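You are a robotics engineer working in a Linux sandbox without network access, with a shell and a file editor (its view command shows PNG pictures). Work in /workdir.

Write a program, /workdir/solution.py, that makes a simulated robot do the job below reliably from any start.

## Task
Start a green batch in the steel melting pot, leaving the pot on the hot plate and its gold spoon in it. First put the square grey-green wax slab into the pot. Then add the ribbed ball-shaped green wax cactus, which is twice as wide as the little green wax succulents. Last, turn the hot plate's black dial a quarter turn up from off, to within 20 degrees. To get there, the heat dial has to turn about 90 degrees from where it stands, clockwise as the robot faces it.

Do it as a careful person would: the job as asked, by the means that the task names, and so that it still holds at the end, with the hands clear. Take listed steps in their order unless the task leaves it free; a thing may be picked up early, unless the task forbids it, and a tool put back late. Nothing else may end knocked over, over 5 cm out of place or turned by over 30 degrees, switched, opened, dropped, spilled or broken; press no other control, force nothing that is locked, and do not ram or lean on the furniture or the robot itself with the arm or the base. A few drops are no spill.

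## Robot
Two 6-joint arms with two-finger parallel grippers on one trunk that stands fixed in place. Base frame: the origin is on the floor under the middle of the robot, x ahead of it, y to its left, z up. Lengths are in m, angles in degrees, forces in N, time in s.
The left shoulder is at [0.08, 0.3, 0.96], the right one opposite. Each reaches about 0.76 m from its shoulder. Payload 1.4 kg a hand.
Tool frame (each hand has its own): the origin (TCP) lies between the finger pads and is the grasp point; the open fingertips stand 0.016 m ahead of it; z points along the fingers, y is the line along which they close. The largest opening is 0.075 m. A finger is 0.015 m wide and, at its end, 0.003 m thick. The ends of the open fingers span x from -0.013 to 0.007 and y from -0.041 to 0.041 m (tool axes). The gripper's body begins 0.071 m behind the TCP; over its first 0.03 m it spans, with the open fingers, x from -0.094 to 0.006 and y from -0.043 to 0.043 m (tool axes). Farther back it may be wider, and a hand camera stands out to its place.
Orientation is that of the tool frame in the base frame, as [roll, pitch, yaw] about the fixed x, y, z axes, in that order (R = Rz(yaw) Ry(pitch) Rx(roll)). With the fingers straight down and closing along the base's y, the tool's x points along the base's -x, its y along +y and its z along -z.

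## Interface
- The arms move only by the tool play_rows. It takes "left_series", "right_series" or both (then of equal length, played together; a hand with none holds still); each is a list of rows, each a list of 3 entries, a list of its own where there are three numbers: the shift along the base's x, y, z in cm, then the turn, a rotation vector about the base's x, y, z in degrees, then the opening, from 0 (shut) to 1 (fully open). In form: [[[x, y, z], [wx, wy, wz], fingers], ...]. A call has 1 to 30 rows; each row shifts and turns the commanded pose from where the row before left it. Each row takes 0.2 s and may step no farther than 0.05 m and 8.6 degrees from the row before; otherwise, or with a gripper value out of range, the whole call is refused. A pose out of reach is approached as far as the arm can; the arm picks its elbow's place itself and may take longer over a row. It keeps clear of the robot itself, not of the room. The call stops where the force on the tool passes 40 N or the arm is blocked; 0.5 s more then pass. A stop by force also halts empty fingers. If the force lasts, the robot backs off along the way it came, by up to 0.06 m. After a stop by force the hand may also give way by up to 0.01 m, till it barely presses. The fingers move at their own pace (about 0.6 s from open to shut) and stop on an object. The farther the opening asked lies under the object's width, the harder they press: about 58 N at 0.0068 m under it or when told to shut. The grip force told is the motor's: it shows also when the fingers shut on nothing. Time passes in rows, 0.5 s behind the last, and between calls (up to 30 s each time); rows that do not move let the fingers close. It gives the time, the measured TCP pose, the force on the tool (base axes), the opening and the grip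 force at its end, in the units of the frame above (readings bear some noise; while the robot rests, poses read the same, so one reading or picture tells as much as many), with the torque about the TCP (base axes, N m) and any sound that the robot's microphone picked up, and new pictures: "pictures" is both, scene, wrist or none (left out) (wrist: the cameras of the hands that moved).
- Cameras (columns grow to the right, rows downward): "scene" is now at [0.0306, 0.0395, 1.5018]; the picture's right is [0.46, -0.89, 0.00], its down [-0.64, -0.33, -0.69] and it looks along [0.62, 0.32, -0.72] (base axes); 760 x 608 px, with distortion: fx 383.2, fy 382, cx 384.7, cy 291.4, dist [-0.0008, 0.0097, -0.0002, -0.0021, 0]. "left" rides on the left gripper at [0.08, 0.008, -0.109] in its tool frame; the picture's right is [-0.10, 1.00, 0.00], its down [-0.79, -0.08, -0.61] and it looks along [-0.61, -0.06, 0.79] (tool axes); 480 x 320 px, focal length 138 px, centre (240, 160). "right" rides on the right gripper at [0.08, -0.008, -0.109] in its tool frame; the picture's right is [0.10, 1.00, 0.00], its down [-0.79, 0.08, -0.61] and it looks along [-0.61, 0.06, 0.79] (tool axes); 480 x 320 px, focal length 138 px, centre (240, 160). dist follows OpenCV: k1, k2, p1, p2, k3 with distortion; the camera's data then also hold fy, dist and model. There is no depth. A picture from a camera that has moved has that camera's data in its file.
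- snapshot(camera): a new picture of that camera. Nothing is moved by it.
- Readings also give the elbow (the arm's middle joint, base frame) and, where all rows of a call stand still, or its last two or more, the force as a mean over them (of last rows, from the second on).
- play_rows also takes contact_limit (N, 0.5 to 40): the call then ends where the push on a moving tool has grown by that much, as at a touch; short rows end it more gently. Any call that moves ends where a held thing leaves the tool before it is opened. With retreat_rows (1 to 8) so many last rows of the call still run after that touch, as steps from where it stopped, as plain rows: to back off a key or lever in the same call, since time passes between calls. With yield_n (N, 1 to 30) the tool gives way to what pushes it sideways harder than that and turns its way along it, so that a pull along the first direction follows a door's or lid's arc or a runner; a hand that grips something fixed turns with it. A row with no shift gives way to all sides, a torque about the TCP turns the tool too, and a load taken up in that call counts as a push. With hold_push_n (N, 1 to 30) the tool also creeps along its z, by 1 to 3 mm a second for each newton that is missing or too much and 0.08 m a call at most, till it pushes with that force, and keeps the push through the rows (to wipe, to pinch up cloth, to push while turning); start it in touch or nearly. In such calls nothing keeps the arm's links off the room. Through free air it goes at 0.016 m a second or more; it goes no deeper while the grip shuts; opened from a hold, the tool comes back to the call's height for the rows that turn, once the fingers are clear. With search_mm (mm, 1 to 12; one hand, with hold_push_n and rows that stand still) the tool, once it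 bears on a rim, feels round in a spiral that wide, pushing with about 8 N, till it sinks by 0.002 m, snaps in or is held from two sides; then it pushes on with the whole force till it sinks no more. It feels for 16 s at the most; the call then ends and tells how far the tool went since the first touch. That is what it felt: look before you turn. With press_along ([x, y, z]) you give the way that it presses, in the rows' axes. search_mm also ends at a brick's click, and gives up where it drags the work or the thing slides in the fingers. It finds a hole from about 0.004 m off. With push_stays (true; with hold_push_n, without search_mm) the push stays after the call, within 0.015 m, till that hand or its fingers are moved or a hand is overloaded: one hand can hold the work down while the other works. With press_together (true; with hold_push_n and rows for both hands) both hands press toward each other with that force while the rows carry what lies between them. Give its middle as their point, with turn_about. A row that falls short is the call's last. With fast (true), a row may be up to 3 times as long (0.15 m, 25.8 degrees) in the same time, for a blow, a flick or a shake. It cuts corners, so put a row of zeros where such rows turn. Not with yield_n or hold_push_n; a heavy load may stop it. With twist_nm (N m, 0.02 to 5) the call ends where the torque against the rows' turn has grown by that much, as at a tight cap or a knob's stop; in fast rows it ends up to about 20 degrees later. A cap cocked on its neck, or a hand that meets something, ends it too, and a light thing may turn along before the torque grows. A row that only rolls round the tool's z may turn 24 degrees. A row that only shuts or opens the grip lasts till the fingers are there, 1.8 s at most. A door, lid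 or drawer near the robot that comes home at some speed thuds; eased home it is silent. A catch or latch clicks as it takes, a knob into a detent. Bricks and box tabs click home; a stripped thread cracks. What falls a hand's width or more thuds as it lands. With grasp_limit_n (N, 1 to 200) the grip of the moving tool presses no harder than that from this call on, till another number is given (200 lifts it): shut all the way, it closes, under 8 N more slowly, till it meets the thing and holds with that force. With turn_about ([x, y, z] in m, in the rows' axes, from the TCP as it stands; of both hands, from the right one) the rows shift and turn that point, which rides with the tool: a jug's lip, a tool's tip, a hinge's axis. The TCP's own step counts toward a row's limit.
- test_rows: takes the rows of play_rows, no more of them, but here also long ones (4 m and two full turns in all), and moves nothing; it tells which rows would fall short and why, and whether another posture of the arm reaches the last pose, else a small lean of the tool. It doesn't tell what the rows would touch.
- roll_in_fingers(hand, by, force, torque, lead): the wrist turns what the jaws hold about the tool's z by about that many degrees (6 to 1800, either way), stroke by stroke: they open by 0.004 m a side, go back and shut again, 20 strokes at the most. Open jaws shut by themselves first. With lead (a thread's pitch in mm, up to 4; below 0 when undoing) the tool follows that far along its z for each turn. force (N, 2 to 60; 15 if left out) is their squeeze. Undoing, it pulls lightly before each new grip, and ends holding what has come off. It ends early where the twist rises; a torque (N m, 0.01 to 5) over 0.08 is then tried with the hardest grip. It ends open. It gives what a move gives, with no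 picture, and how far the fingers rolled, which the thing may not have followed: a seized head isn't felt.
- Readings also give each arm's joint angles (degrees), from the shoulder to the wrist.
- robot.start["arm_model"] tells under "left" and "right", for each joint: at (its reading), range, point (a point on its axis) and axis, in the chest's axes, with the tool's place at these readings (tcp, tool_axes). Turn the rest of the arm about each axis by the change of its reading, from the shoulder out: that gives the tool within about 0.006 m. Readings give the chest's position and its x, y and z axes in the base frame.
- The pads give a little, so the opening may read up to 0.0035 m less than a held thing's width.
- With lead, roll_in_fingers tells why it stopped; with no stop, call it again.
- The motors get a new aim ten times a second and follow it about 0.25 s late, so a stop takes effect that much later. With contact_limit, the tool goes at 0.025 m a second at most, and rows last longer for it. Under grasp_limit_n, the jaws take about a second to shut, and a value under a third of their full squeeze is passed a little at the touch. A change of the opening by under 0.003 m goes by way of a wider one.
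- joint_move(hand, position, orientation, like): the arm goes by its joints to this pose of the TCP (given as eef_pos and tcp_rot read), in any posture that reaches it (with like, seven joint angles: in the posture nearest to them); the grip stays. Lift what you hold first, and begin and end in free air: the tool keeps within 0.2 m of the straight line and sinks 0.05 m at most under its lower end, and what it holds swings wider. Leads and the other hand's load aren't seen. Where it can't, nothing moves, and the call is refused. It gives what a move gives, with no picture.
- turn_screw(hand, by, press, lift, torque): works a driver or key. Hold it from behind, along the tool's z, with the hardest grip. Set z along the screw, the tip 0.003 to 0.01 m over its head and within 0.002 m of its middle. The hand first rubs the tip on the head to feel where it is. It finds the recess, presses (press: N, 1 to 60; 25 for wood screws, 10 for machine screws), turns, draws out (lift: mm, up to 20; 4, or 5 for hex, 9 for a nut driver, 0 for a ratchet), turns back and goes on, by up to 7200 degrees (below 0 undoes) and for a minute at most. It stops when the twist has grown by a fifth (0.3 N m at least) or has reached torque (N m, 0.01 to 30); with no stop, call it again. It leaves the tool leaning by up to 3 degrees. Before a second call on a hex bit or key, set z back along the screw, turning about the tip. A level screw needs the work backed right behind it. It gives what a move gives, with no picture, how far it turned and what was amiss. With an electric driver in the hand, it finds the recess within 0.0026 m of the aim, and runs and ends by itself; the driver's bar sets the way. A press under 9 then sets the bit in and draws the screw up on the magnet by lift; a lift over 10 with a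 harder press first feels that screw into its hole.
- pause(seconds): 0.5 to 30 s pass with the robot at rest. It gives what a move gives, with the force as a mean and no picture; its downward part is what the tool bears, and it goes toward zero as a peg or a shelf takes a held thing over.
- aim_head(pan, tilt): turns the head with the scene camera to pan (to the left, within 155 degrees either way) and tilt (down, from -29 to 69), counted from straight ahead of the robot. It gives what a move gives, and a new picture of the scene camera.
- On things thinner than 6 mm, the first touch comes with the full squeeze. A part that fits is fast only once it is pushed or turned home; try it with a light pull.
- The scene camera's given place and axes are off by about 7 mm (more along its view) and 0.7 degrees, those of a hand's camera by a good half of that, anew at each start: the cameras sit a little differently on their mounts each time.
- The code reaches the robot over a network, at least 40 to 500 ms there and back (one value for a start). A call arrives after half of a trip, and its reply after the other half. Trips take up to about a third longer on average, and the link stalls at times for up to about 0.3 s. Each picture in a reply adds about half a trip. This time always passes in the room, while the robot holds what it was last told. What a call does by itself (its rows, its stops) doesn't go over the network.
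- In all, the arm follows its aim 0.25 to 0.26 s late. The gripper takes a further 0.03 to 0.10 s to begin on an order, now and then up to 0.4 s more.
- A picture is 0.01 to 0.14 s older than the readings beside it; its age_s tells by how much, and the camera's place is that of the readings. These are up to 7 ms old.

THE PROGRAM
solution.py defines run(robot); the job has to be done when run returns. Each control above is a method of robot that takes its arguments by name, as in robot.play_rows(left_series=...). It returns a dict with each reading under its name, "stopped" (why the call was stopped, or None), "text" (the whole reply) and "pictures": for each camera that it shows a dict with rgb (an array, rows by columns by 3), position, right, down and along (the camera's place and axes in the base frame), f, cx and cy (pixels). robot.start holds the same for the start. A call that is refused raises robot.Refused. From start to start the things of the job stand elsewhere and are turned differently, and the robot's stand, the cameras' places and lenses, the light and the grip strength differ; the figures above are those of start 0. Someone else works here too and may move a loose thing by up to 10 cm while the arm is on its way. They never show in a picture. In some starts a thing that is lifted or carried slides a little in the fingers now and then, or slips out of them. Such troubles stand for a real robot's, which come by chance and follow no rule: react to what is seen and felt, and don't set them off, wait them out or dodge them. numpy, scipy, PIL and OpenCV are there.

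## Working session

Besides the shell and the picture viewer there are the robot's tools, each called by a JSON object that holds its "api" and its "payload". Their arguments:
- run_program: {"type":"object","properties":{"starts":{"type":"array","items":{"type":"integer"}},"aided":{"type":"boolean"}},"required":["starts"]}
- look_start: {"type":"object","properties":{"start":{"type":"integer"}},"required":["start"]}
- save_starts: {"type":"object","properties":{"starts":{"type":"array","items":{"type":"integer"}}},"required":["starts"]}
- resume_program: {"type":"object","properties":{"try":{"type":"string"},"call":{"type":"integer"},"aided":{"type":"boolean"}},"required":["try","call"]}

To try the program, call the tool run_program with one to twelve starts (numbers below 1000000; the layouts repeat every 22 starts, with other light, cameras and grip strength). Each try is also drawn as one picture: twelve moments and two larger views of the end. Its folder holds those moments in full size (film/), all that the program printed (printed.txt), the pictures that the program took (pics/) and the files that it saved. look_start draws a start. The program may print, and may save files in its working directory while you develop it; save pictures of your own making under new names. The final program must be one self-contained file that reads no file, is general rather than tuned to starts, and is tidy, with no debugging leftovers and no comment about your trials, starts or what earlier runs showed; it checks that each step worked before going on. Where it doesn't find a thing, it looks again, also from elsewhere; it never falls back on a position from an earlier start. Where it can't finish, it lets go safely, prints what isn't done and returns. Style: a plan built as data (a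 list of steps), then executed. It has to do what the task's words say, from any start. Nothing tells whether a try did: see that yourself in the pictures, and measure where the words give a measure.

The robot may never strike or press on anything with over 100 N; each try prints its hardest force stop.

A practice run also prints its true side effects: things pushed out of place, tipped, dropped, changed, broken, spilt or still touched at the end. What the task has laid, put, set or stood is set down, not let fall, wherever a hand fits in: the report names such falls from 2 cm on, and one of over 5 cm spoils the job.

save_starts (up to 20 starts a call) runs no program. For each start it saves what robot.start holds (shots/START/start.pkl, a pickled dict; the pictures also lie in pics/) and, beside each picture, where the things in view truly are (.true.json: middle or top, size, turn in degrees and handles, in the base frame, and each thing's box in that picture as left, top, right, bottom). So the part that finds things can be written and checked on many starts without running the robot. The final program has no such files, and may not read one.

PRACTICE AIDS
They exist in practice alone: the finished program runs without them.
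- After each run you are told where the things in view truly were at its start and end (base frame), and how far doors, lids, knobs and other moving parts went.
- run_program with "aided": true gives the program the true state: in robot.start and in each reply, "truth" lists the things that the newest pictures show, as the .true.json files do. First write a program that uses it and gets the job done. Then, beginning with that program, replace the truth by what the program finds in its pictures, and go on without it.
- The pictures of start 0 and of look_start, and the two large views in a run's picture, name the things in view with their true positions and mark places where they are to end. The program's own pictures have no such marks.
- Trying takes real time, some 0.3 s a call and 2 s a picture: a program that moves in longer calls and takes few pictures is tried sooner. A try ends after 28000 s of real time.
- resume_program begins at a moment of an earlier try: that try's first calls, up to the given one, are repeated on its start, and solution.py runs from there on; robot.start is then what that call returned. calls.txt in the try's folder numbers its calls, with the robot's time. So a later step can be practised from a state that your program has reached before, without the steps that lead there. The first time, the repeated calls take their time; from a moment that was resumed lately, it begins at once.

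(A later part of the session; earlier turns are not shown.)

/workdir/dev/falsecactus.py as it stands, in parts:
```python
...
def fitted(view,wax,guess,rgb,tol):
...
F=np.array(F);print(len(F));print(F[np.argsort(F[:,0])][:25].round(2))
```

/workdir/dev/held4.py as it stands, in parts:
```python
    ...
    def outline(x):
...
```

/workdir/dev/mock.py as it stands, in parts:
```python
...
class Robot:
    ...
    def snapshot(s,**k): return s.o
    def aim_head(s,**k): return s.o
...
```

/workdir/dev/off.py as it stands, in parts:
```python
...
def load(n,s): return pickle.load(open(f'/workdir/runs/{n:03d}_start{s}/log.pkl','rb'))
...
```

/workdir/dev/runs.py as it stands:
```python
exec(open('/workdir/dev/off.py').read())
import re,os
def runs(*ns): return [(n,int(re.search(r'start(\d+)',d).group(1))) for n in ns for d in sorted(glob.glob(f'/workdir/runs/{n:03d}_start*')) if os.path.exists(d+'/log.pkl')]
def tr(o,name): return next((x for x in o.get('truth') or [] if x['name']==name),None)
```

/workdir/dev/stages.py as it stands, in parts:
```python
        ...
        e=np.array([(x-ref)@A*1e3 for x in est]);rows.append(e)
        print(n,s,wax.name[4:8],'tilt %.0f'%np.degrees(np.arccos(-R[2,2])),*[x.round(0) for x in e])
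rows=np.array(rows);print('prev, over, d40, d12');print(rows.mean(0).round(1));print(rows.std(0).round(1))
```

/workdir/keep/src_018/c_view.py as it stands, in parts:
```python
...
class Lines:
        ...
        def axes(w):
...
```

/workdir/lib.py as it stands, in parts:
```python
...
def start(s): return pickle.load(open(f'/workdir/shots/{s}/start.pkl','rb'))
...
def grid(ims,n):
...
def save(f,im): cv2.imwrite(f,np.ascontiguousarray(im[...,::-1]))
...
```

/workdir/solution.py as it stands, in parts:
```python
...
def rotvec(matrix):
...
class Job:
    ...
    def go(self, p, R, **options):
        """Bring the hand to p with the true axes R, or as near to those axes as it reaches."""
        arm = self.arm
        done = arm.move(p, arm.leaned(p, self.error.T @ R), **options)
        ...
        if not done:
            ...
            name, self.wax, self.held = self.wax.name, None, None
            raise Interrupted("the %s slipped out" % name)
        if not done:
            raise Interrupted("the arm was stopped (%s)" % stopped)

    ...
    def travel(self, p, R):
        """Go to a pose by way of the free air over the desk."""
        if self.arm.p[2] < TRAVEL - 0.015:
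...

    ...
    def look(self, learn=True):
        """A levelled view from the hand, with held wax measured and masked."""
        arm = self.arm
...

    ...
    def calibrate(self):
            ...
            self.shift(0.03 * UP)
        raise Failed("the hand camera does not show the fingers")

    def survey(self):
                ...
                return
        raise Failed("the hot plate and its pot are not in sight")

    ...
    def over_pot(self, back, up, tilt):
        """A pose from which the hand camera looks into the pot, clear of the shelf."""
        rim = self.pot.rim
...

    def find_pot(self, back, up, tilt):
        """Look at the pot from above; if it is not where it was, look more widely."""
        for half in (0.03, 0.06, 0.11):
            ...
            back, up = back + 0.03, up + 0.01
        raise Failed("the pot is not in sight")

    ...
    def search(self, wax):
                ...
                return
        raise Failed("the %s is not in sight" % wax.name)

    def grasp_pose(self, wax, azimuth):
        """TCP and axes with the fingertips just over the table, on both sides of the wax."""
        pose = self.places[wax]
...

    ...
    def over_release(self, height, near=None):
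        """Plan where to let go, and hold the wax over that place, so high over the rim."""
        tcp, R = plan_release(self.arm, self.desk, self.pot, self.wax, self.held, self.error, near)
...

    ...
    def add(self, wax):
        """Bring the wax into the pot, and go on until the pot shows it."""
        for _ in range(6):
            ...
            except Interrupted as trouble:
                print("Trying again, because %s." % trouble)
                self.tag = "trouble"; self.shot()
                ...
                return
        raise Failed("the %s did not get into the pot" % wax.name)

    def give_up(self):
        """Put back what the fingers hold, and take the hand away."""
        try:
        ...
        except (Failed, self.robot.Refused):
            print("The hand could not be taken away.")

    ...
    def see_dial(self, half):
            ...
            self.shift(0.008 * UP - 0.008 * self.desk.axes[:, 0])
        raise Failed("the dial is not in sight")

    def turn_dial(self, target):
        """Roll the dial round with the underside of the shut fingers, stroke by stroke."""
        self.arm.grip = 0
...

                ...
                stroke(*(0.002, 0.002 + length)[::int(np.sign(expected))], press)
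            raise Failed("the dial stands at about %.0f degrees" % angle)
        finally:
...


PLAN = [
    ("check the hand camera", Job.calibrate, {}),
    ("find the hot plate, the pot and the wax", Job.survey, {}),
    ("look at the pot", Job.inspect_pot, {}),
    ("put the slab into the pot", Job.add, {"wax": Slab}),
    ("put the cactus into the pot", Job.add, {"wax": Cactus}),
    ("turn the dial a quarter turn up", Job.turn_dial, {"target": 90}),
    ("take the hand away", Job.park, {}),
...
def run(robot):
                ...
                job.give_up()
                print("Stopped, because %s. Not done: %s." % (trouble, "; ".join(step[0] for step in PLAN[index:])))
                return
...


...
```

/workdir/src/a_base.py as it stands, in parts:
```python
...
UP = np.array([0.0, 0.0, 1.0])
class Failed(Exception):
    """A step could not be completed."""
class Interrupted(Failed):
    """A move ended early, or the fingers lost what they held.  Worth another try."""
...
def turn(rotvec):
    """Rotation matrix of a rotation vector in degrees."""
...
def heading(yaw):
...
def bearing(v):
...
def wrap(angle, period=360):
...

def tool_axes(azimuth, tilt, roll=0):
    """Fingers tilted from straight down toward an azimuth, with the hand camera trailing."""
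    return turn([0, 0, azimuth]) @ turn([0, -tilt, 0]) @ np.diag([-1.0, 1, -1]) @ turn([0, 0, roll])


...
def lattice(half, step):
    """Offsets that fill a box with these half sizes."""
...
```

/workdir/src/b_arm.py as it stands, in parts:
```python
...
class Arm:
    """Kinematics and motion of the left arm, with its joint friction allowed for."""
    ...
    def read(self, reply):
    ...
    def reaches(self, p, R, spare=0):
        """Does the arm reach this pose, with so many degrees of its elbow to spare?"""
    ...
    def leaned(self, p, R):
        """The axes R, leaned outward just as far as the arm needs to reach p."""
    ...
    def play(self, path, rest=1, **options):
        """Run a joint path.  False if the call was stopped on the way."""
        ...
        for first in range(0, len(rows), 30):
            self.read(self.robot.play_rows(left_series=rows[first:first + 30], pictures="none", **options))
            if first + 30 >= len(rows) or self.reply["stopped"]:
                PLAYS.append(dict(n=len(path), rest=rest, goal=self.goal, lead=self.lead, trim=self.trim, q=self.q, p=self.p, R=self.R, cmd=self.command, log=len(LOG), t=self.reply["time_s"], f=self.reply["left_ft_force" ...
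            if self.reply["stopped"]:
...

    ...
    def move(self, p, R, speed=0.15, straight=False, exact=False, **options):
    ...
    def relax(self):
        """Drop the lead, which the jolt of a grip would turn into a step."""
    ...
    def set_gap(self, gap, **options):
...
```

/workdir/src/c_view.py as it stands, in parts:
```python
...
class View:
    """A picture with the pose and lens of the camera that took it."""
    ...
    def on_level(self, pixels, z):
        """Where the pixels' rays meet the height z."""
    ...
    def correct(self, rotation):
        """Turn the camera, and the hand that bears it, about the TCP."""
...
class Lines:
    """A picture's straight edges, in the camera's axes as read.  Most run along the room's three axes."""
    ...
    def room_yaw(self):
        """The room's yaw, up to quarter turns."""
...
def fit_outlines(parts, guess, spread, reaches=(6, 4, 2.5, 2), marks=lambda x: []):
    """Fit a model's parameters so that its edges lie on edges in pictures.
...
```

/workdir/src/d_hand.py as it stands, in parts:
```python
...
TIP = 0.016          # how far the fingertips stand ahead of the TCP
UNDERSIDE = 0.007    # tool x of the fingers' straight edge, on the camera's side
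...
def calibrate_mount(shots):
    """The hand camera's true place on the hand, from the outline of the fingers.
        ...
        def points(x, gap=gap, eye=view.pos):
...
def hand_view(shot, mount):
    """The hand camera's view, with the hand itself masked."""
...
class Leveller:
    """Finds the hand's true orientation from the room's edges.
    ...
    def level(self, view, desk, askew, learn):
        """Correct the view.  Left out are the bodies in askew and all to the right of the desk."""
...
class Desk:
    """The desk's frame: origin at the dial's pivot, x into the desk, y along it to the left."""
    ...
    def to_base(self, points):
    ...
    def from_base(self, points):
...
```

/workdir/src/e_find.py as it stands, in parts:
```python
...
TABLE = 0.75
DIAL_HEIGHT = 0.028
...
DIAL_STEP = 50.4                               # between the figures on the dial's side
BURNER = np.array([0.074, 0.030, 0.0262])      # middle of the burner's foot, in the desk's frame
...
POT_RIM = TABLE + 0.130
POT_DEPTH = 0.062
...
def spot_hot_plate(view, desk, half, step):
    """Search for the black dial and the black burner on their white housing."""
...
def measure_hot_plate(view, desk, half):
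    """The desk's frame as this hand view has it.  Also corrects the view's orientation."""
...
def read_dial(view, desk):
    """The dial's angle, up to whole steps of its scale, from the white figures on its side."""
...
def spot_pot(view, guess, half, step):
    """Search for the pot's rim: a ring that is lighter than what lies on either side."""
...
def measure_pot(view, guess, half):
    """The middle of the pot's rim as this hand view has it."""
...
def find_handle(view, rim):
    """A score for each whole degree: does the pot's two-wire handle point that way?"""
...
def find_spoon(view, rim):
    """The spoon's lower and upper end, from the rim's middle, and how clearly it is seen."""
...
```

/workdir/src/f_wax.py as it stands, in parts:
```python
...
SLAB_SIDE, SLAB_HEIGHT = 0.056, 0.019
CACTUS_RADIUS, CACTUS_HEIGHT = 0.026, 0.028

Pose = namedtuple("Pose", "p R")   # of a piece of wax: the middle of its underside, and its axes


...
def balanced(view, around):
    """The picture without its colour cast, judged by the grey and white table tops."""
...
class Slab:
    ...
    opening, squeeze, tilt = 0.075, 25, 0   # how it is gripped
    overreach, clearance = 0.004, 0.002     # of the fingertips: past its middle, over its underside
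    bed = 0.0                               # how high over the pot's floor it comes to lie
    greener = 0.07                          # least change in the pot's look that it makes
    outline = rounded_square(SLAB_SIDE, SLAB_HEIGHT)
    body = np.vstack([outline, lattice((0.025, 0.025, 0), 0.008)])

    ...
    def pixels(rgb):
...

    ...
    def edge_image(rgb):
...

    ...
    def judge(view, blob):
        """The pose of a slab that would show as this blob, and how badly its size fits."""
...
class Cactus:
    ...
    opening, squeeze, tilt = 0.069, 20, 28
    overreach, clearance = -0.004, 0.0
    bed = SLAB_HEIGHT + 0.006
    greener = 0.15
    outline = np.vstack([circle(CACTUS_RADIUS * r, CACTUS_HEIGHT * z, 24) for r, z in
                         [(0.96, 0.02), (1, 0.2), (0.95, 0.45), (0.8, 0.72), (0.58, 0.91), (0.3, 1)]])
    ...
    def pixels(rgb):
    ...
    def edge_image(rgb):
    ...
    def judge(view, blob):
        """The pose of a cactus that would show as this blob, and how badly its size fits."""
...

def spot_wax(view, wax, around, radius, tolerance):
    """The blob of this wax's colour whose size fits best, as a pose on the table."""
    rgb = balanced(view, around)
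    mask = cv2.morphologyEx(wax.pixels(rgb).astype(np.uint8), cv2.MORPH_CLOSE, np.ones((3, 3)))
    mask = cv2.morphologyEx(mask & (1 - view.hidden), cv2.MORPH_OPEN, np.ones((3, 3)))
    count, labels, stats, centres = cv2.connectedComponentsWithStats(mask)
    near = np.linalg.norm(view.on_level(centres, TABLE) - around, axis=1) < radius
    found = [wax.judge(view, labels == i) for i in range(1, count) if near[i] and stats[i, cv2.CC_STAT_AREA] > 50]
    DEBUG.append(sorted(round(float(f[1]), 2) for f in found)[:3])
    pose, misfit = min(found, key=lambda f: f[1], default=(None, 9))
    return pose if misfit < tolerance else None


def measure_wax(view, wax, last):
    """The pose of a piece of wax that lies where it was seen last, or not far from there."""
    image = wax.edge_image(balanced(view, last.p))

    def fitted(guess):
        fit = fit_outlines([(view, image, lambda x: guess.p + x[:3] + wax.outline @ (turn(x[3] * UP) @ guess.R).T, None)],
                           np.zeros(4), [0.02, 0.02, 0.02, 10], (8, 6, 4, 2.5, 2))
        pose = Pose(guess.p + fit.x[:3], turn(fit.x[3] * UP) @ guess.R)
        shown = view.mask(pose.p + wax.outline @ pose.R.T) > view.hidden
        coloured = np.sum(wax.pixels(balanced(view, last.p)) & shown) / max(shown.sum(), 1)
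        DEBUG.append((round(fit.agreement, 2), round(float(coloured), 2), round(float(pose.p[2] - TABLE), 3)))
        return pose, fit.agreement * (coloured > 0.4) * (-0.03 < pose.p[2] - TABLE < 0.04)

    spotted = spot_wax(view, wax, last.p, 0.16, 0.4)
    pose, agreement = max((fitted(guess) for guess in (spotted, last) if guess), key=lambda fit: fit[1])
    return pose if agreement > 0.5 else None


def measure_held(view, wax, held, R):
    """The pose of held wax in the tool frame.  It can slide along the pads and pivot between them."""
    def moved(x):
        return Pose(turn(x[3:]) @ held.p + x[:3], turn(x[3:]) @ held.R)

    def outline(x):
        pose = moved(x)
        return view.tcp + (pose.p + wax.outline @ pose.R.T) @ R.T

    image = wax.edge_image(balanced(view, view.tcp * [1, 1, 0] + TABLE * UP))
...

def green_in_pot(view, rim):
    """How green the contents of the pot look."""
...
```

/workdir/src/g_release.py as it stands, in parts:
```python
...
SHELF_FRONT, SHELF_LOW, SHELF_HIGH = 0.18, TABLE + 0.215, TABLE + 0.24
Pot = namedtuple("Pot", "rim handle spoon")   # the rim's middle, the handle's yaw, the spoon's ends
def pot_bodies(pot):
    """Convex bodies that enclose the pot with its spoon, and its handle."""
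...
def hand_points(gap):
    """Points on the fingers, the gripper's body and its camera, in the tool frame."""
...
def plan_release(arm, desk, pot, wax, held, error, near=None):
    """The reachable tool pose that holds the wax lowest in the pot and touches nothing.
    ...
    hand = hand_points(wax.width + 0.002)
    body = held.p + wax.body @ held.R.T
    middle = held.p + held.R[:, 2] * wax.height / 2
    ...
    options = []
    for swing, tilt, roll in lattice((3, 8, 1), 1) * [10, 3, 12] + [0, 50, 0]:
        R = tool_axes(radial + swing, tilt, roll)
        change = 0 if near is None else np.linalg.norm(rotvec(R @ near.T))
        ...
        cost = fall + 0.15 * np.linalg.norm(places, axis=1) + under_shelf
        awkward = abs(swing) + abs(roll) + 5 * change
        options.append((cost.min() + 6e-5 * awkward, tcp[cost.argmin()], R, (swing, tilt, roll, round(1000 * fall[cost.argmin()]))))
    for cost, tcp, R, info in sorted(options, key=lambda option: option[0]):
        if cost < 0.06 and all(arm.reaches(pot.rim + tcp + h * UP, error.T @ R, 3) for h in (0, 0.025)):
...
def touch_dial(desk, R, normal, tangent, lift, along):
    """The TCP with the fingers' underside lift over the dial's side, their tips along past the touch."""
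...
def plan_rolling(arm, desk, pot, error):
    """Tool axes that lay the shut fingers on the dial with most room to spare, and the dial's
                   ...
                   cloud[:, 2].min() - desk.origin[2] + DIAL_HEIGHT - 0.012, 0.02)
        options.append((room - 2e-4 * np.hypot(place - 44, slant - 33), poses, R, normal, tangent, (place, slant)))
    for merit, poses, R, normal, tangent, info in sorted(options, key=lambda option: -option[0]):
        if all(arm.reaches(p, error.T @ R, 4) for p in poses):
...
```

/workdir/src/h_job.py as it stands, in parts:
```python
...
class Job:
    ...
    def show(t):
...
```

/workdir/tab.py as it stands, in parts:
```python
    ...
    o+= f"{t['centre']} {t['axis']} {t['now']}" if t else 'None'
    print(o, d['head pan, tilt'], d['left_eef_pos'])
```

```bash
cd /workdir && grep -H "^look" runs/0{19,20}*/say.txt | awk -F'[][,]' '{if (sqrt($2*$2+$3*$3)>25) print}' | cut -c1-200
cat >> dev/falsecactus.py <<'E'
E
sed -i 's/F.append((mis,)+fitted(v,Cactus,pose,rgb,1)\[:4\])/f=fitted(v,Cactus,pose,rgb,1);F.append((mis,)+f[:4]);IM.append((f[0]+f[1]-f[2],s,i,v,f,np.linalg.norm(f[4].p-last.p)))/; s/^T=\[\];F=\[\]/T=[];F=[];IM=[]/' dev/falsecactus.py
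cat >> dev/falsecactus.py <<'E'
IM.sort(key=lambda x:-x[0])
save('/tmp/a.png',grid([show(v,[outline(v,f[4].p+Cactus.outline)],half=50,k=3,txt='%d/%d a%.2f c%.2f r%.2f d%.0f'%(s,i,*f[:3],d*1e3)) for _,s,i,v,f,d in IM[:12]],6))
E
python dev/falsecactus.py >/dev/null
```

```text
runs/019_start1008/say.txt:look 0.120 [20.8,17.3,-5.3] [-2.0,-1.7,-0.1]   | [[0.23],(0.87,0.84,-0.005),(0.84,0.84,-0.005)]
runs/019_start1009/say.txt:look 0.120 [9.2,42.3,3.3] [-0.9,2.2,-2.9]   | [[0.18],(0.83,0.83,0.003),(0.24,0.27,0.009)]
runs/020_start100478/say.txt:look 0.120 [-12.7,-22.9,-2.4] [2.4,2.1,3.1]   | [[0.06],(0.99,0.96,-0.002),(0.59,0.65,-0.004)]
runs/020_start17107/say.txt:look 0.120 [16.6,20.2,-2.0] [-0.5,0.7,-1.3]   | [[0.18],(0.85,0.86,-0.002),(0.85,0.85,-0.001)]
runs/020_start440029/say.txt:look 0.120 [11.5,-22.5,0.7] [0.0,4.1,6.6]   | [[0.03],(1.0,0.99,0.001),(0.49,0.5,0.002)]
```

View /tmp/a.png

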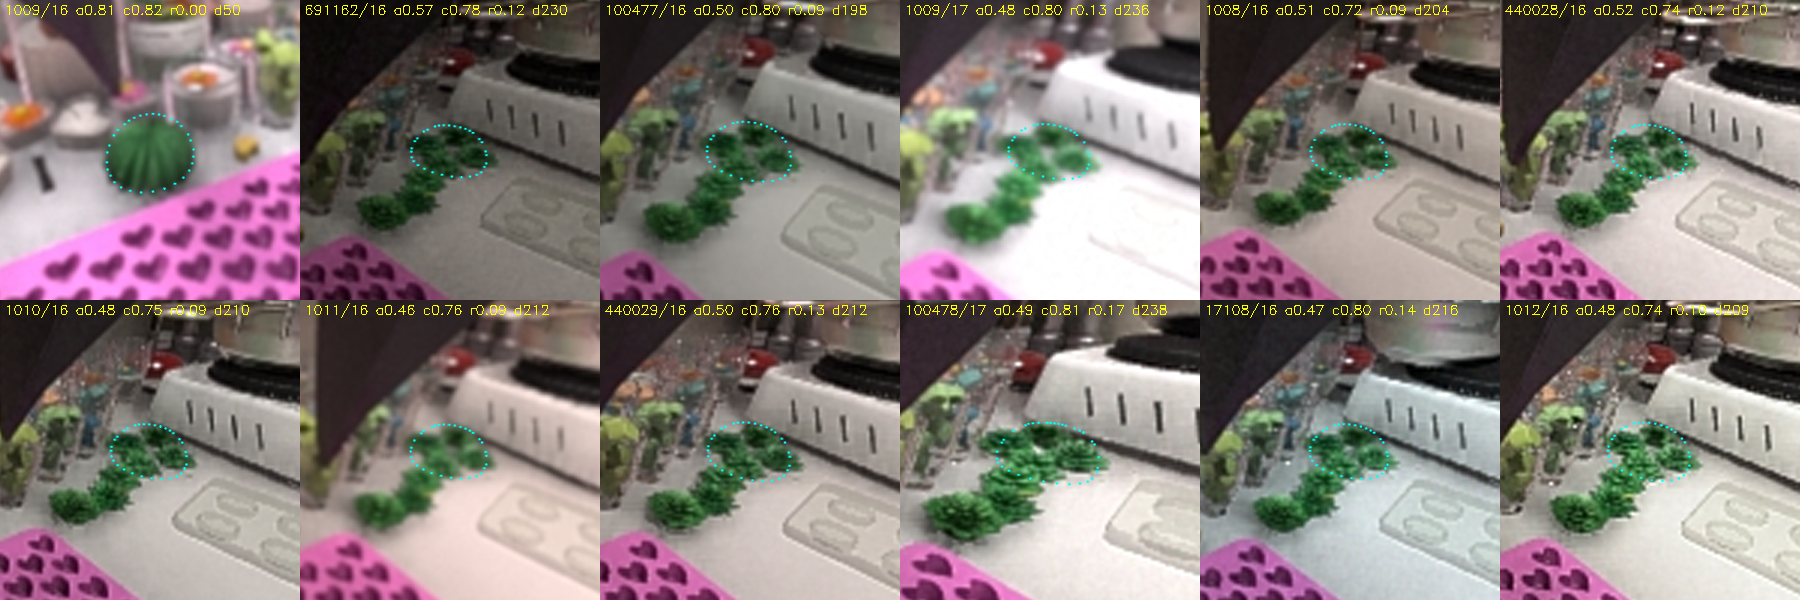

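```bash
cd /workdir && cp -r src keep/src_020 && python - <<'E'
import re
def sub(f,a,b,n=1):
    s=open(f).read();assert s.count(a)>=1,(f,a);open(f,'w').write(s.replace(a,b))
def drop(f,pat):
    s=open(f).read().split('\n');open(f,'w').write('\n'.join(l for l in s if not re.search(pat,l)))
# arm
f='src/b_arm.py'
sub(f,'''            if first + 30 >= len(rows) or self.reply["stopped"]:\n''','')
drop(f,r'PLAYS')
# find
f='src/e_find.py'
drop(f,r'DEBUG')
s=open(f).read().rstrip('\n')+'\n\n\n';open(f,'w').write(s)
# release
f='src/g_release.py'
drop(f,r'DEBUG')
sub(f,'''    for swing, tilt, roll in lattice((3, 8, 1), 1) * [10, 3, 12] + [0, 50, 0]:
        R = tool_axes(radial + swing, tilt, roll)''','''    for swing, tilt in lattice((3, 8), 1) * [10, 3] + [0, 50]:
        R = tool_axes(radial + swing, tilt)''')
sub(f,'''        awkward = abs(swing) + abs(roll) + 5 * change
        options.append((cost.min() + 6e-5 * awkward, tcp[cost.argmin()], R, (swing, tilt, roll, round(1000 * fall[cost.argmin()]))))
    for cost, tcp, R, info in sorted''','''        options.append((cost.min() + 6e-5 * (abs(swing) + 5 * change), tcp[cost.argmin()], R))
    for cost, tcp, R in sorted''')
sub(f,'poses, R, normal, tangent, (place, slant)))','poses, R, normal, tangent))')
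sub(f,'for merit, poses, R, normal, tangent, info in','for _, poses, R, normal, tangent in')
sub('src/a_base.py','def tool_axes(azimuth, tilt, roll=0):','def tool_axes(azimuth, tilt):')
sub('src/a_base.py',' @ np.diag([-1.0, 1, -1]) @ turn([0, 0, roll])',' @ np.diag([-1.0, 1, -1])')
# wax
f='src/f_wax.py'
s=open(f).read()
a=s.index('def spot_wax');b=s.index('def green_in_pot')
s=s[:a]+'''def spot_wax(view, wax, around, radius, tolerance):
    """The blobs of this wax's colour and size, as poses on the table; the best comes first."""
    rgb = balanced(view, around)
    mask = cv2.morphologyEx(wax.pixels(rgb).astype(np.uint8), cv2.MORPH_CLOSE, np.ones((3, 3)))
    mask = cv2.morphologyEx(mask & (1 - view.hidden), cv2.MORPH_OPEN, np.ones((3, 3)))
    count, labels, stats, centres = cv2.connectedComponentsWithStats(mask)
    near = np.linalg.norm(view.on_level(centres, TABLE) - around, axis=1) < radius
    found = [wax.judge(view, labels == i) for i in range(1, count) if near[i] and stats[i, cv2.CC_STAT_AREA] > 50]
    return [pose for pose, misfit in sorted(found, key=lambda blob: blob[1]) if misfit < tolerance]


def fit_wax(view, wax, guess):
    """Fit the wax's outline.  The merit is high if the wax's colour fills it and ends there."""
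    def placed(x):
        return Pose(guess.p + x[:3], turn(x[3] * UP) @ guess.R)

    rgb = balanced(view, guess.p)
    fit = fit_outlines([(view, wax.edge_image(rgb), lambda x: placed(x).place(wax.outline), None)],
                       np.zeros(4), [0.02, 0.02, 0.02, 10], (8, 6, 4, 2.5, 2))
    pose, coloured = placed(fit.x), wax.pixels(rgb)
    inside = view.mask(pose.place(wax.outline)) > view.hidden
    around = view.mask(pose.place(wax.outline * [1.35, 1.35, 1])) > view.mask(pose.place(wax.outline), 2) | view.hidden
    filled, spilt = (np.sum(coloured & part) / max(part.sum(), 1) for part in (inside, around))
    return pose, (fit.agreement + filled - 2 * spilt) * (-0.03 < pose.p[2] - TABLE < 0.04)


def measure_wax(view, wax, last):
    """The pose of a piece of wax that lies where it was seen last, or not far from there."""
    fits = [fit_wax(view, wax, guess) for guess in [last] + spot_wax(view, wax, last.p, 0.16, 0.5)[:3]]
    pose, merit = max(fits, key=lambda fit: fit[1] - np.linalg.norm(fit[0].p - last.p))
    return pose if merit > 1 else None


def measure_held(view, wax, held, R):
    """The pose of held wax in the tool frame.  It can slide along the pads and pivot between them."""
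    def moved(x):
        return Pose(turn(x[3:]) @ held.p + x[:3], turn(x[3:]) @ held.R)

    rgb = cv2.GaussianBlur(balanced(view, view.tcp * [1, 1, 0] + TABLE * UP), (0, 0), 1.0)
    image = np.clip(np.log(rgb + 10) @ [-1, 2, -1], -0.1, wax.green)
    fit = fit_outlines([(view, image, lambda x: view.tcp + moved(x).place(wax.outline) @ R.T, None)],
                       np.zeros(6), [0.006, 0.001, 0.004, 1, 4, 2], (16, 12, 7, 4, 2.5))
    return moved(fit.x) if fit.agreement > 0.45 else None


'''+s[b:]
s=s.replace('''Pose = namedtuple("Pose", "p R")   # of a piece of wax: the middle of its underside, and its axes
''','''
class Pose(namedtuple("Pose", "p R")):
    """Of a piece of wax: the middle of its underside, and its axes."""

    def place(self, points):
        return self.p + points @ self.R.T
''')
s=s.replace('''    overreach, clearance = 0.004, 0.002     # of''','''    overreach, clearance = 0.006, 0.004     # of''')
s=s.replace('overreach, clearance = -0.004, 0.0\n','overreach, clearance = -0.004, 0.001\n')
s=s.replace('''    greener = 0.07                          # least change in the pot's look that it makes
''','''    green, greener = 0.2, 0.07              # how green it is, and how much greener it makes the pot
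''').replace('    greener = 0.15\n','    green, greener = 0.6, 0.15\n')
open(f,'w').write(s)
sub('src/g_release.py','held.p + wax.body @ held.R.T','held.place(wax.body)')
E
cat > src/h_job.py <<'E'
# ---------------------------------------------------------------- the job

PARK = np.array([0.24, 0.52, 1.13])     # out of the head camera's way, fingers against the wall
TRAVEL = TABLE + 0.2                    # TCP height that clears everything on the desk
WORK_AREA = np.array([0.45, 0.25, TABLE])
HEAD_AIMS = [(5, 52), (20, 45), (-10, 45), (10, 62)]
GRASP_SWINGS = [0, 0, -25, 20, 0, -25, 20, 0]   # of the hand about the wax, try by try


class Job:
    def __init__(self, robot):
        self.robot, self.arm = robot, Arm(robot)
        self.mount = self.desk = self.pot = None
        self.places = {}                # where each piece of wax was seen last
        self.wax = self.held = None     # what the fingers hold, and its pose in the tool frame
        self.picked_at = None           # the hand's pose when it took that wax
        self.greenness = None           # of the pot's contents
        self.leveller = Leveller(self.arm)
        self.error = np.eye(3)          # from the hand's read axes to its true ones, as last seen

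    # ------------------------------------------------------------ moving and looking

    def radial(self, p):
        return bearing(p - self.arm.points[0])

    def go(self, p, R, **options):
        """Bring the hand to p with the true axes R, or as near to those axes as it reaches."""
        arm = self.arm
        done = arm.move(p, arm.leaned(p, self.error.T @ R), **options)
        stopped = arm.reply["stopped"]
        if self.wax and not done:
            arm.play([], rest=3)
        if self.wax and arm.gap < 0.5 * self.wax.width:
            name, self.wax, self.held = self.wax.name, None, None
            raise Interrupted("the %s slipped out" % name)
        if not done:
            raise Interrupted("the arm was stopped (%s)" % stopped)

    def shift(self, offset, **options):
        self.go(self.arm.p + offset, self.error @ self.arm.R, straight=True, **options)

    def travel(self, p, R):
        """Go to a pose by way of the free air over the desk."""
        if self.arm.p[2] < TRAVEL - 0.015:
            self.shift((TRAVEL - self.arm.p[2]) * UP, speed=0.12, rest=0)
        if p[2] < TRAVEL:
            self.go(np.r_[p[:2], TRAVEL], R, rest=0)
        self.go(p, R, straight=p[2] < TRAVEL, speed=0.1 if p[2] < TRAVEL else 0.15, rest=2)

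    def park(self):
        self.travel(PARK, tool_axes(50, 65))

    def shot(self):
        return self.robot.snapshot(camera="left")["pictures"]["left"], self.arm.p, self.arm.R, self.arm.gap

    def look(self, learn=True):
        """A levelled view from the hand, with held wax measured and masked."""
        view = hand_view(self.shot(), self.mount)
        view.correct(turn(self.leveller.guess()))
        askew = pot_bodies(self.pot) + [pose.place(wax.body) for wax, pose in self.places.items() if pose]
        if self.wax:
            R = view.error @ self.arm.R
            self.held = measure_held(view, self.wax, self.held, R) or self.held
            view.hidden |= view.mask(view.tcp + self.held.place(self.wax.body) @ R.T, grow=4)
        self.leveller.level(view, self.desk, askew, learn)
        self.error = view.error
        return view

    def head_views(self):
        for pan, tilt in HEAD_AIMS:
            yield View(self.robot.aim_head(pan=pan, tilt=tilt)["pictures"]["scene"])

    # ------------------------------------------------------------ getting ready

    def calibrate(self):
        self.park()
        for _ in range(3):
            shots = []
            for gap in (0, Arm.MAX_GAP):
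                self.arm.set_gap(gap)
                shots.append(self.shot())
            self.mount = calibrate_mount(shots)
            if self.mount:
                return
            self.shift(0.03 * UP)
        raise Failed("the hand camera does not show the fingers")

    def survey(self):
        for view in self.head_views():
            yaw = Lines(view).room_yaw()
            guesses = [Desk(WORK_AREA + DIAL_HEIGHT * UP, facing) for facing in (yaw, yaw - 90)]
            desk, score = max((spot_hot_plate(view, guess, (0.45, 0.42, 0), 0.006) for guess in guesses),
                              key=lambda found: found[1])
            rim = spot_pot(view, np.r_[desk.to_base(BURNER)[:2], POT_RIM], (0.07, 0.07, 0), 0.003)
            if score > 0.6 and rim is not None:
                self.desk, self.pot = desk, Pot(rim, None, None)
                for wax in (Slab, Cactus):
                    self.places[wax] = next(iter(spot_wax(view, wax, WORK_AREA, 0.5, 0.26)), None)
                return
        raise Failed("the hot plate and its pot are not in sight")

    # ------------------------------------------------------------ the pot

    def over_pot(self, back, up, tilt):
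        """A pose from which the hand camera looks into the pot, clear of the shelf."""
        rim = self.pot.rim
        p, R = rim - back * heading(self.radial(rim)) + up * UP, tool_axes(self.radial(rim), tilt)
        depth = self.desk.from_base(p + hand_points(self.arm.gap) @ R.T)[:, 0].max()
        return p - max(depth - SHELF_FRONT + 0.035, 0) * self.desk.axes[:, 0], R

    def find_pot(self, back, up, tilt):
        """Look at the pot from above; if it is not where it was, look more widely."""
        for half in (0.03, 0.06, 0.11):
            self.travel(*self.over_pot(back, up, tilt))
            view = self.look()
            rim = measure_pot(view, self.pot.rim, half)
            if rim is not None:
                self.pot = self.pot._replace(rim=rim)
                return view
            back, up = back + 0.03, up + 0.01
        raise Failed("the pot is not in sight")

    def look_into_pot(self):
        """Update the pot and its spoon.  Gives how green its contents look."""
        view = self.find_pot(0.03, 0.11, 45)
        spoon, clearness = find_spoon(view, self.pot.rim)
        if clearness > 0.1 or self.pot.spoon is None:
            self.pot = self.pot._replace(spoon=spoon)
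        return green_in_pot(view, self.pot.rim)

    def inspect_pot(self):
        scores = 0
        for pose in ((0.14, 0.09, 30), (0.09, 0.13, 30)):
            view = self.find_pot(*pose)
            scores = scores + find_handle(view, self.pot.rim)
        in_the_way = np.abs(wrap(np.arange(360) - self.radial(self.pot.rim))) > 70
        self.pot = self.pot._replace(handle=np.argmax(scores * in_the_way))
        self.greenness = self.look_into_pot()

    # ------------------------------------------------------------ the wax

    def search(self, wax):
        """Look for the wax with the head camera, and then with the hand's from along the desk."""
        self.park()
        for view in self.head_views():
            for pose in spot_wax(view, wax, WORK_AREA, 0.5, 0.3):
                return pose
        for along in (0.4, 0.25, 0.1):
            p = np.r_[self.desk.to_base([0, along, 0])[:2], TRAVEL]
            self.travel(p, tool_axes(self.radial(p), 20))
            view = self.look()
            for guess in spot_wax(view, wax, p * [1, 1, 0] + TABLE * UP, 0.25, 0.6):
                pose, merit = fit_wax(view, wax, guess)
                if merit > 1:
                    return pose
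        raise Failed("the %s is not in sight" % wax.name)

    def grasp_pose(self, wax, azimuth):
        """TCP and axes with the fingertips just over the table, on both sides of the wax."""
        pose = self.places[wax]
        if wax is Slab:
            azimuth += wrap(bearing(pose.R[:, 0]) - azimuth, 90)
        R = tool_axes(azimuth, wax.tilt)
        return pose.p + wax.overreach * heading(azimuth) + wax.clearance * UP - R @ [UNDERSIDE, 0, TIP], R

    def approach(self, wax, swing):
        """Close in on the wax, look by look, until the open fingers stand on both sides of it."""
        azimuth = swing + (self.radial(self.places[wax].p) if wax is Slab else self.desk.yaw - 20)
        p, R = self.grasp_pose(wax, azimuth)
        distance = 0.12
        self.travel(p - distance * R[:, 2], R)
        for _ in range(8):
            self.places[wax] = measure_wax(self.look(), wax, self.places[wax])
            if self.places[wax] is None:
                raise Interrupted("the %s is not where it was" % wax.name)
            p, R = self.grasp_pose(wax, azimuth)
            aside = np.linalg.norm(np.cross(p - self.arm.p, R[:, 2]))
            if distance < 0.1 and aside < 0.006:
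                self.go(p - 0.01 * R[:, 2], R, straight=True, speed=0.05, rest=0)
                self.go(p, R, straight=True, speed=0.02, exact=True)
                return
            if distance < 0.1 and aside > 0.02:
                self.shift(-0.06 * R[:, 2])
            distance = 0.12 if aside > 0.035 else 0.045
            self.go(p - distance * R[:, 2], R, straight=True, speed=0.08, exact=distance < 0.1)
        raise Interrupted("the hand did not come to rest over the %s" % wax.name)

    def pick(self, wax, swing):
        arm = self.arm
        self.places[wax] = self.places[wax] or self.search(wax)
        arm.set_gap(wax.opening)
        self.approach(wax, swing)
        R, pose = self.error @ arm.R, self.places[wax]
        arm.relax()
        arm.set_gap(0, grasp_limit_n=wax.squeeze)
        arm.play([], rest=5)
        if abs(arm.gap - wax.width + 0.003) > 0.01:
            arm.set_gap(wax.opening)
            self.shift(-0.1 * R[:, 2], speed=0.08)
            raise Interrupted("the fingers missed the %s" % wax.name)
        self.wax, self.held = wax, Pose(R.T @ (pose.p - arm.p) * [1, 0, 1], R.T @ pose.R)
        self.places[wax], self.picked_at = None, (arm.p, R)
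        self.shift(0.02 * UP, speed=0.05, rest=0)
        self.shift(-0.09 * R[:, 2], speed=0.1)
        self.look()

    def over_release(self, height, near=None):
        """Plan where to let go, and hold the wax over that place, so high over the rim."""
        tcp, R = plan_release(self.arm, self.desk, self.pot, self.wax, self.held, self.error, near)
        lowest = (tcp + self.held.place(self.wax.body) @ R.T)[:, 2].min()
        self.go(self.pot.rim + tcp + (height - lowest) * UP, R, straight=True, speed=0.05, exact=True)
        return self.pot.rim + tcp, R

    def put_in_pot(self):
        self.look_into_pot()
        _, R = self.over_release(0.04)
        rim = measure_pot(self.look(), self.pot.rim, 0.012)
        if rim is not None:
            self.pot = self.pot._replace(rim=rim)
        p, R = self.over_release(0.01, near=R)
        self.go(p + 0.018 * UP, R, straight=True, speed=0.04, exact=True)
        self.go(p, R, straight=True, speed=0.03)
        self.let_go()

    def let_go(self):
        self.arm.set_gap(self.wax.width + 0.007)
        self.arm.play([], rest=3)
        self.wax = self.held = None
        self.shift(0.07 * UP, speed=0.05, rest=0)

    def add(self, wax):
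        """Bring the wax into the pot, and go on until the pot shows it."""
        for swing in GRASP_SWINGS:
            try:
                if not self.wax:
                    self.pick(wax, swing)
                self.put_in_pot()
            except Interrupted as trouble:
                print("Trying again, because %s." % trouble)
                if self.wax or self.arm.p[2] < POT_RIM - POT_DEPTH:
                    continue
            greenness = self.look_into_pot()
            if greenness > self.greenness + wax.greener:
                self.greenness = greenness
                return
        raise Failed("the %s did not get into the pot" % wax.name)

    def give_up(self):
        """Put back what the fingers hold, and take the hand away."""
        try:
            if self.wax:
                self.travel(*self.picked_at)
                self.let_go()
            self.park()
        except (Failed, self.robot.Refused):
            print("The hand could not be taken away.")

    # ------------------------------------------------------------ the dial

    def see_dial(self, half):
        for attempt in range(3):
            view = self.look(learn=half > 0.03)
            desk = measure_hot_plate(view, self.desk, half * (1 + attempt))
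            if desk:
                self.desk, self.error = desk, view.error
                return view
            self.shift(0.008 * UP - 0.008 * self.desk.axes[:, 0])
        raise Failed("the dial is not in sight")

    def turn_dial(self, target):
        """Roll the dial round with the underside of the shut fingers, stroke by stroke."""
        self.arm.grip = 0
        front = self.desk.to_base([-0.1, 0.03, 0.15]), tool_axes(self.desk.yaw - 30, 45)
        self.travel(*front)
        self.see_dial(0.04)
        R, normal, tangent = plan_rolling(self.arm, self.desk, self.pot, self.error)

        def go(lift, along, offset=(0, 0, 0), **options):
            self.go(touch_dial(self.desk, R, normal, tangent, lift, along) + self.desk.axes @ offset, R, **options)

        def stroke(first, last, press):
            try:
                go(0.005, first, straight=True, speed=0.05, exact=True)
                go(-press, first, straight=True, speed=0.03, rest=0)
                go(-press, last, straight=True, speed=0.015)
                go(0.01, last, straight=True, speed=0.04, rest=0)
            except Interrupted as trouble:
                print("Trying again, because %s." % trouble)

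        try:
            go(0.03, 0.003, (-0.025, 0, 0.025))
            self.see_dial(0.016)
            angle, expected, press, length = 0.0, 0.0, 0.012, 0.009
            for attempt in range(24):
                go(0.012, 0.003, (0, 0, 0.015 + 0.003 * (attempt % 2)), straight=True, speed=0.05, exact=True)
                reading = read_dial(self.see_dial(0.008), self.desk)
                if reading is None:
                    continue
                progress = wrap(reading - angle - expected, DIAL_STEP) + expected
                angle += progress
                if abs(angle - target) < 8:
                    return
                if expected:
                    press = min(press + 0.003 * (progress / expected < 0.5), 0.021)
                    length = np.clip(length * 20 / max(abs(progress), 1), 0.007, 0.012)
                expected = 17 * np.sign(target - angle)
                length = min(length, 0.006 + abs(target - angle) / 3500)
                stroke(*(0.002, 0.002 + length)[::int(np.sign(expected))], press)
            raise Failed("the dial stands at about %.0f degrees" % angle)
        finally:
            go(0.03, 0.003, (-0.025, 0, 0.025), straight=True, speed=0.06, rest=0)
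            self.go(*front)


PLAN = [
    ("check the hand camera", Job.calibrate, {}),
    ("find the hot plate, the pot and the wax", Job.survey, {}),
    ("look at the pot", Job.inspect_pot, {}),
    ("put the slab into the pot", Job.add, {"wax": Slab}),
    ("put the cactus into the pot", Job.add, {"wax": Cactus}),
    ("turn the dial a quarter turn up", Job.turn_dial, {"target": 90}),
    ("take the hand away", Job.park, {}),
]


def run(robot):
    job = Job(robot)
    for index, (_, step, arguments) in enumerate(PLAN):
        try:
            step(job, **arguments)
        except (Failed, robot.Refused) as trouble:
            job.give_up()
            print("Stopped, because %s. Not done: %s." % (trouble, "; ".join(name for name, _, _ in PLAN[index:])))
            return
    print("Done.")
E
cat > dev/waxeval.py <<'E'
exec(open('/workdir/dev/runs.py').read())
for wax in (Slab,Cactus):
    T=[];F=[];M=[]
    for n,s in runs(18,19,20):
        L=load(n,s)
        for i,(t,o) in enumerate(L):
            if t!='pick '+wax.name: continue
            S=o['state'];v=hand_view(shot(o),S['mount']);v.correct(S['error']);last=Pose(*S['places'][wax.name])
            fits=[fit_wax(v,wax,g) for g in [last]+spot_wax(v,wax,last.p,.3,.6)]
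            best=max(fits,key=lambda f:f[1]);T.append(best[1])
            F+=[f[1] for f in fits if np.linalg.norm(f[0].p-best[0].p)>.012]
            nxt=L[i+1][1]['state']['places'][wax.name];M.append(np.linalg.norm(best[0].p-nxt[0])*1e3)
    print(wax.name,'true',np.percentile(T,[0,5,50]).round(2),'false',np.sort(F)[::-1][:10].round(2),'diff',np.percentile(M,[50,90,100]).round(1))
E
time python dev/waxeval.py
```

```text
wax slab true [1.89 1.95 1.98] false [0.77 0.66 0.56 0.34] diff [ 0.9  6.  13.2]
wax cactus true [1.42 1.49 1.61] false [1.31 1.28 1.27 1.24 1.23 1.23 1.22 1.22 1.22 1.22] diff [ 1.   5.7 10.1]
real	0m20.581s
user	0m20.390s
sys	0m0.368s
```

```bash
cd /workdir && cat > dev/waxeval2.py <<'E'
exec(open('/workdir/dev/runs.py').read())
wax=Cactus;T=[];F=[]
def feats(v,pose,merit):
    rgb=balanced(v,pose.p);col=wax.pixels(rgb);mid=wax.height/2*UP
    m=lambda k:v.mask(pose.place((wax.outline-mid)*k+mid))
    sh=lambda part:np.sum(col&part)/max(part.sum(),1)
    inside=m(1)>v.hidden
    around = v.mask(pose.place(wax.outline * [1.35, 1.35, 1])) > v.mask(pose.place(wax.outline), 2) | v.hidden
    return [merit-sh(inside)+2*sh(around),sh(inside),sh(m(.8)>v.hidden),sh(m(1.7)>(m(1.15)|v.hidden)),np.linalg.norm(pose.p-v.pos)]
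for n,s in runs(18,19,20):
    L=load(n,s)
    for i,(t,o) in enumerate(L):
        if t!='pick '+wax.name: continue
        S=o['state'];v=hand_view(shot(o),S['mount']);v.correct(S['error']);last=Pose(*S['places'][wax.name])
        fits=[fit_wax(v,wax,g) for g in [last]+spot_wax(v,wax,last.p,.3,.6)]
        best=max(fits,key=lambda f:f[1]);T.append(feats(v,*best))
        F+=[feats(v,*f) for f in fits if np.linalg.norm(f[0].p-best[0].p)>.012 and f[1]>.9]
T=np.array(T);F=np.array(F)
print('agree filled core spill dist');print(np.percentile(T,[0,5,50,95,100],axis=0).round(2));print(np.percentile(F,[0,5,50,95,100],axis=0).round(2))
for w in ([1,0,1,-2,0],[1,0,2,-2,0],[1,0,2,-3,0]): print(w,(T@w).min().round(2),np.percentile(F@w,[50,90,100]).round(2))
E
time python dev/waxeval2.py
```

```text
agree filled core spill dist
[[0.55 0.81 0.98 0.   0.17]
 [0.61 0.83 0.98 0.   0.18]
 [0.75 0.87 0.99 0.   0.24]
 [0.88 0.9  1.   0.   0.28]
 [0.91 0.93 1.   0.   0.28]]
[[0.39 0.68 0.82 0.11 0.29]
 [0.39 0.71 0.84 0.11 0.29]
 [0.45 0.75 0.88 0.12 0.37]
 [0.52 0.79 0.93 0.16 0.39]
 [0.55 0.81 0.94 0.17 0.4 ]]
[1, 0, 1, -2, 0] 1.55 [1.11 1.17 1.21]
[1, 0, 2, -2, 0] 2.55 [2.   2.08 2.12]
[1, 0, 2, -3, 0] 2.55 [1.87 1.96 2.  ]
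real	0m11.763s
user	0m11.779s
sys	0m0.196s
```

```bash
cd /workdir && python - <<'E'
f='src/f_wax.py';s=open(f).read()
a=s.index('    pose, coloured = placed(fit.x)');b=s.index('def measure_wax')
s=s[:a]+'''    pose, middle = placed(fit.x), wax.outline.mean(0)
    core, edge, far = (view.mask(pose.place(middle + scale * (wax.outline - middle))) for scale in (0.8, 1.15, 1.7))
    filled, spilt = (np.sum(wax.pixels(rgb) & part) / max(part.sum(), 1)
                     for part in (core > view.hidden, far > (edge | view.hidden)))
    return pose, (fit.agreement + filled - 2 * spilt) * (-0.03 < pose.p[2] - TABLE < 0.04)


'''+s[b:]
s=s.replace('merit > 1 else','merit > GOOD_FIT else').replace('''CACTUS_RADIUS, CACTUS_HEIGHT = 0.026, 0.028
''','''CACTUS_RADIUS, CACTUS_HEIGHT = 0.026, 0.028
GOOD_FIT = 1.15   # least merit of an outline that is taken for the wax
''')
open(f,'w').write(s)
f='src/h_job.py';s=open(f).read().replace('if merit > 1:','if merit > GOOD_FIT:');open(f,'w').write(s)
E
python dev/waxeval.py
cat > dev/harness.py <<'E'


# ================= practice harness: logging and fault injection =================
import pickle, inspect
LOG, SAID = [], []
FAULTS = {}
def _fmt(t):
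    if isinstance(t, Pose): t = t.p
    if isinstance(t, np.ndarray): return str((t * 1000).round(0).astype(int).tolist()).replace(" ", "")
    return "%.3f" % t if isinstance(t, (float, np.floating)) else str(t)
def say(*t): SAID.append(" ".join(map(_fmt, t)))
def _wrap(name, show):
    f = globals()[name]
    def g(*a, **k):
        r = f(*a, **k); say(name, *show(r, *a, **k)); return r
    globals()[name] = g
_wrap("fit_wax", lambda r, v, w, g: (w.name, r[0], r[1]))
_wrap("measure_wax", lambda r, v, w, l: (r and r.p - l.p,))
_wrap("measure_held", lambda r, v, w, h, R: (r, r and "%.0f" % np.linalg.norm(rotvec(r.R @ h.R.T))))
_wrap("measure_pot", lambda r, v, g, h: (None if r is None else r - g, h))
_wrap("green_in_pot", lambda r, *a: (r,))
_wrap("plan_release", lambda r, a, d, p, w, h, *x: (r[0], "tilt %.0f" % np.degrees(np.arccos(-r[1][2, 2])),
      "fall %.0f" % (1e3 * (r[0][2] + (r[1] @ (h.p + h.R[:, 2] * w.height / 2))[2] - w.height / 2 - w.bed + POT_DEPTH))))
_wrap("read_dial", lambda r, *a: (r,))
_wrap("spot_wax", lambda r, v, w, *a: (w.name, *r))
def _tag(): return "/".join(f.function for f in inspect.stack(0)[::-1] if f.function in
    ("calibrate", "inspect_pot", "search", "approach", "pick", "put_in_pot", "look_into_pot", "turn_dial", "survey"))
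def _state(j):
    return dict(mount=j.mount, desk=j.desk and (j.desk.origin, j.desk.yaw), error=j.error, pot=j.pot and tuple(j.pot),
                held=j.held and tuple(j.held), wax=j.wax and j.wax.name, places={k.name: v and tuple(v) for k, v in j.places.items()})
def _shot(self):
    reply = self.robot.snapshot(camera="left"); tag = _tag()
    LOG.append(("cal" if tag == "calibrate" else tag, dict(self.arm.reply, pictures=reply["pictures"], truth=reply.get("truth"), state=_state(self))))
    say("-- shot", len(LOG) - 1, tag, "t=%.0f" % reply["time_s"], self.arm.p, "gap", self.arm.gap)
    return reply["pictures"]["left"], self.arm.p, self.arm.R, self.arm.gap
Job.shot = _shot
def _heads(self):
    for pan, tilt in HEAD_AIMS:
        reply = self.robot.aim_head(pan=pan, tilt=tilt); LOG.append(("scene", reply)); say("-- head", len(LOG) - 1, pan, tilt)
        yield View(reply["pictures"]["scene"])
Job.head_views = _heads
_go, _approach = Job.go, Job.approach
STATE = dict(job=None, gos=0, faults=[])
def _go2(self, p, R, **options):
    if self.wax:
        STATE["gos"] += 1
        for f in STATE["faults"]:
            if f[0] == "drop" and f[1] == self.wax.name[4:] and STATE["gos"] == f[2]:
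                STATE["faults"].remove(f)
                a = self.arm; path = (a.line if options.get("straight") else a.swing)(np.array(p, float), a.leaned(p, self.error.T @ R), options.get("speed", 0.15))
                k = int(f[3] * len(path)); a.play(path[:k], rest=0)
                say("INJECT drop", a.p); a.grip = 0.9; a.play([], rest=2); a.grip = 0; a.play([], rest=3)
                break
    else:
        STATE["gos"] = 0
    try:
        _go(self, p, R, **options)
    except Interrupted as e:
        say("INTERRUPTED", e, self.arm.p); raise
Job.go = _go2
def _approach2(self, wax, swing):
    for f in STATE["faults"]:
        if f[0] == "move" and f[1] == wax.name[4:]:
            STATE["faults"].remove(f); pose = self.places[wax]
            self.places[wax] = Pose(pose.p + self.desk.axes @ np.array([f[2], f[3], 0]), turn(30 * UP) @ pose.R); say("INJECT move", f)
            break
    _approach(self, wax, swing)
Job.approach = _approach2
_run = run
def run(robot):
    key = robot.start["head pan, tilt"]
    STATE["faults"] = list(FAULTS.get("all", []))
    try:
        _run(robot)
    finally:
        pickle.dump(LOG, open("log.pkl", "wb")); open("say.txt", "w").write("\n".join(SAID))
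E
cat > dev/build.sh <<'E'
#!/bin/bash
# build.sh            -> final;  build.sh dev 'FAULTS python'
cd /workdir; cat src/[a-y]_*.py > solution.py
if [ "$1" = dev ]; then cat dev/harness.py >> solution.py; echo "$2" >> solution.py; fi
python -c "import solution" && rm -rf __pycache__ && wc -l solution.py
E
chmod +x dev/build.sh; python - <<'E'
import pickle
s=pickle.load(open('/workdir/shots/0/start.pkl','rb'));print([k for k in s])
E
```

```text
wax slab true [1.93 1.99 2.  ] false [1.01 0.74 0.66 0.35] diff [ 0.9  6.  13.2]
wax cactus true [1.55 1.6  1.73] false [1.2  1.18 1.17 1.16 1.15 1.14 1.14 1.14 1.14 1.13] diff [ 1.   5.7 10.1]
['stopped', 'text', 'time_s', 'left_eef_pos', 'left_tcp_rot', 'left_ft_force', 'left_torque', 'left_finger_gap', 'left_gripper_force', 'left_joint angles', 'left_elbow', 'right_eef_pos', 'right_tcp_rot', 'right_ft_force', 'right_torque', 'right_finger_gap', 'right_gripper_force', 'right_joint angles', 'right_elbow', 'chest position', 'chest axes', 'head pan, tilt', 'pictures', 'arm_model']
```

```bash
cd /workdir && python - <<'E'
import pickle
m={tuple(pickle.load(open(f'/workdir/shots/{i}/start.pkl','rb'))['left_eef_pos']):i for i in range(22)}
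assert len(m)==22
s=open('dev/harness.py').read()
s=s.replace('''    key = robot.start["head pan, tilt"]
    STATE["faults"] = list(FAULTS.get("all", []))''','''    key = %r.get(tuple(robot.start["left_eef_pos"]))
    STATE["faults"] = list(FAULTS.get(key, [])); say("start", key, STATE["faults"])'''%m)
open('dev/harness.py','w').write(s)
E
dev/build.sh dev 'FAULTS={1:[("drop","slab",2,.5),("drop","cactus",2,.3)],2:[("drop","slab",4,.3),("drop","cactus",2,1.0)],3:[("move","slab",.07,-.07),("move","cactus",-.05,-.08)],5:[("move","slab",-.1,0),("drop","cactus",4,.3)]}'
```

```text
1376 solution.py
```

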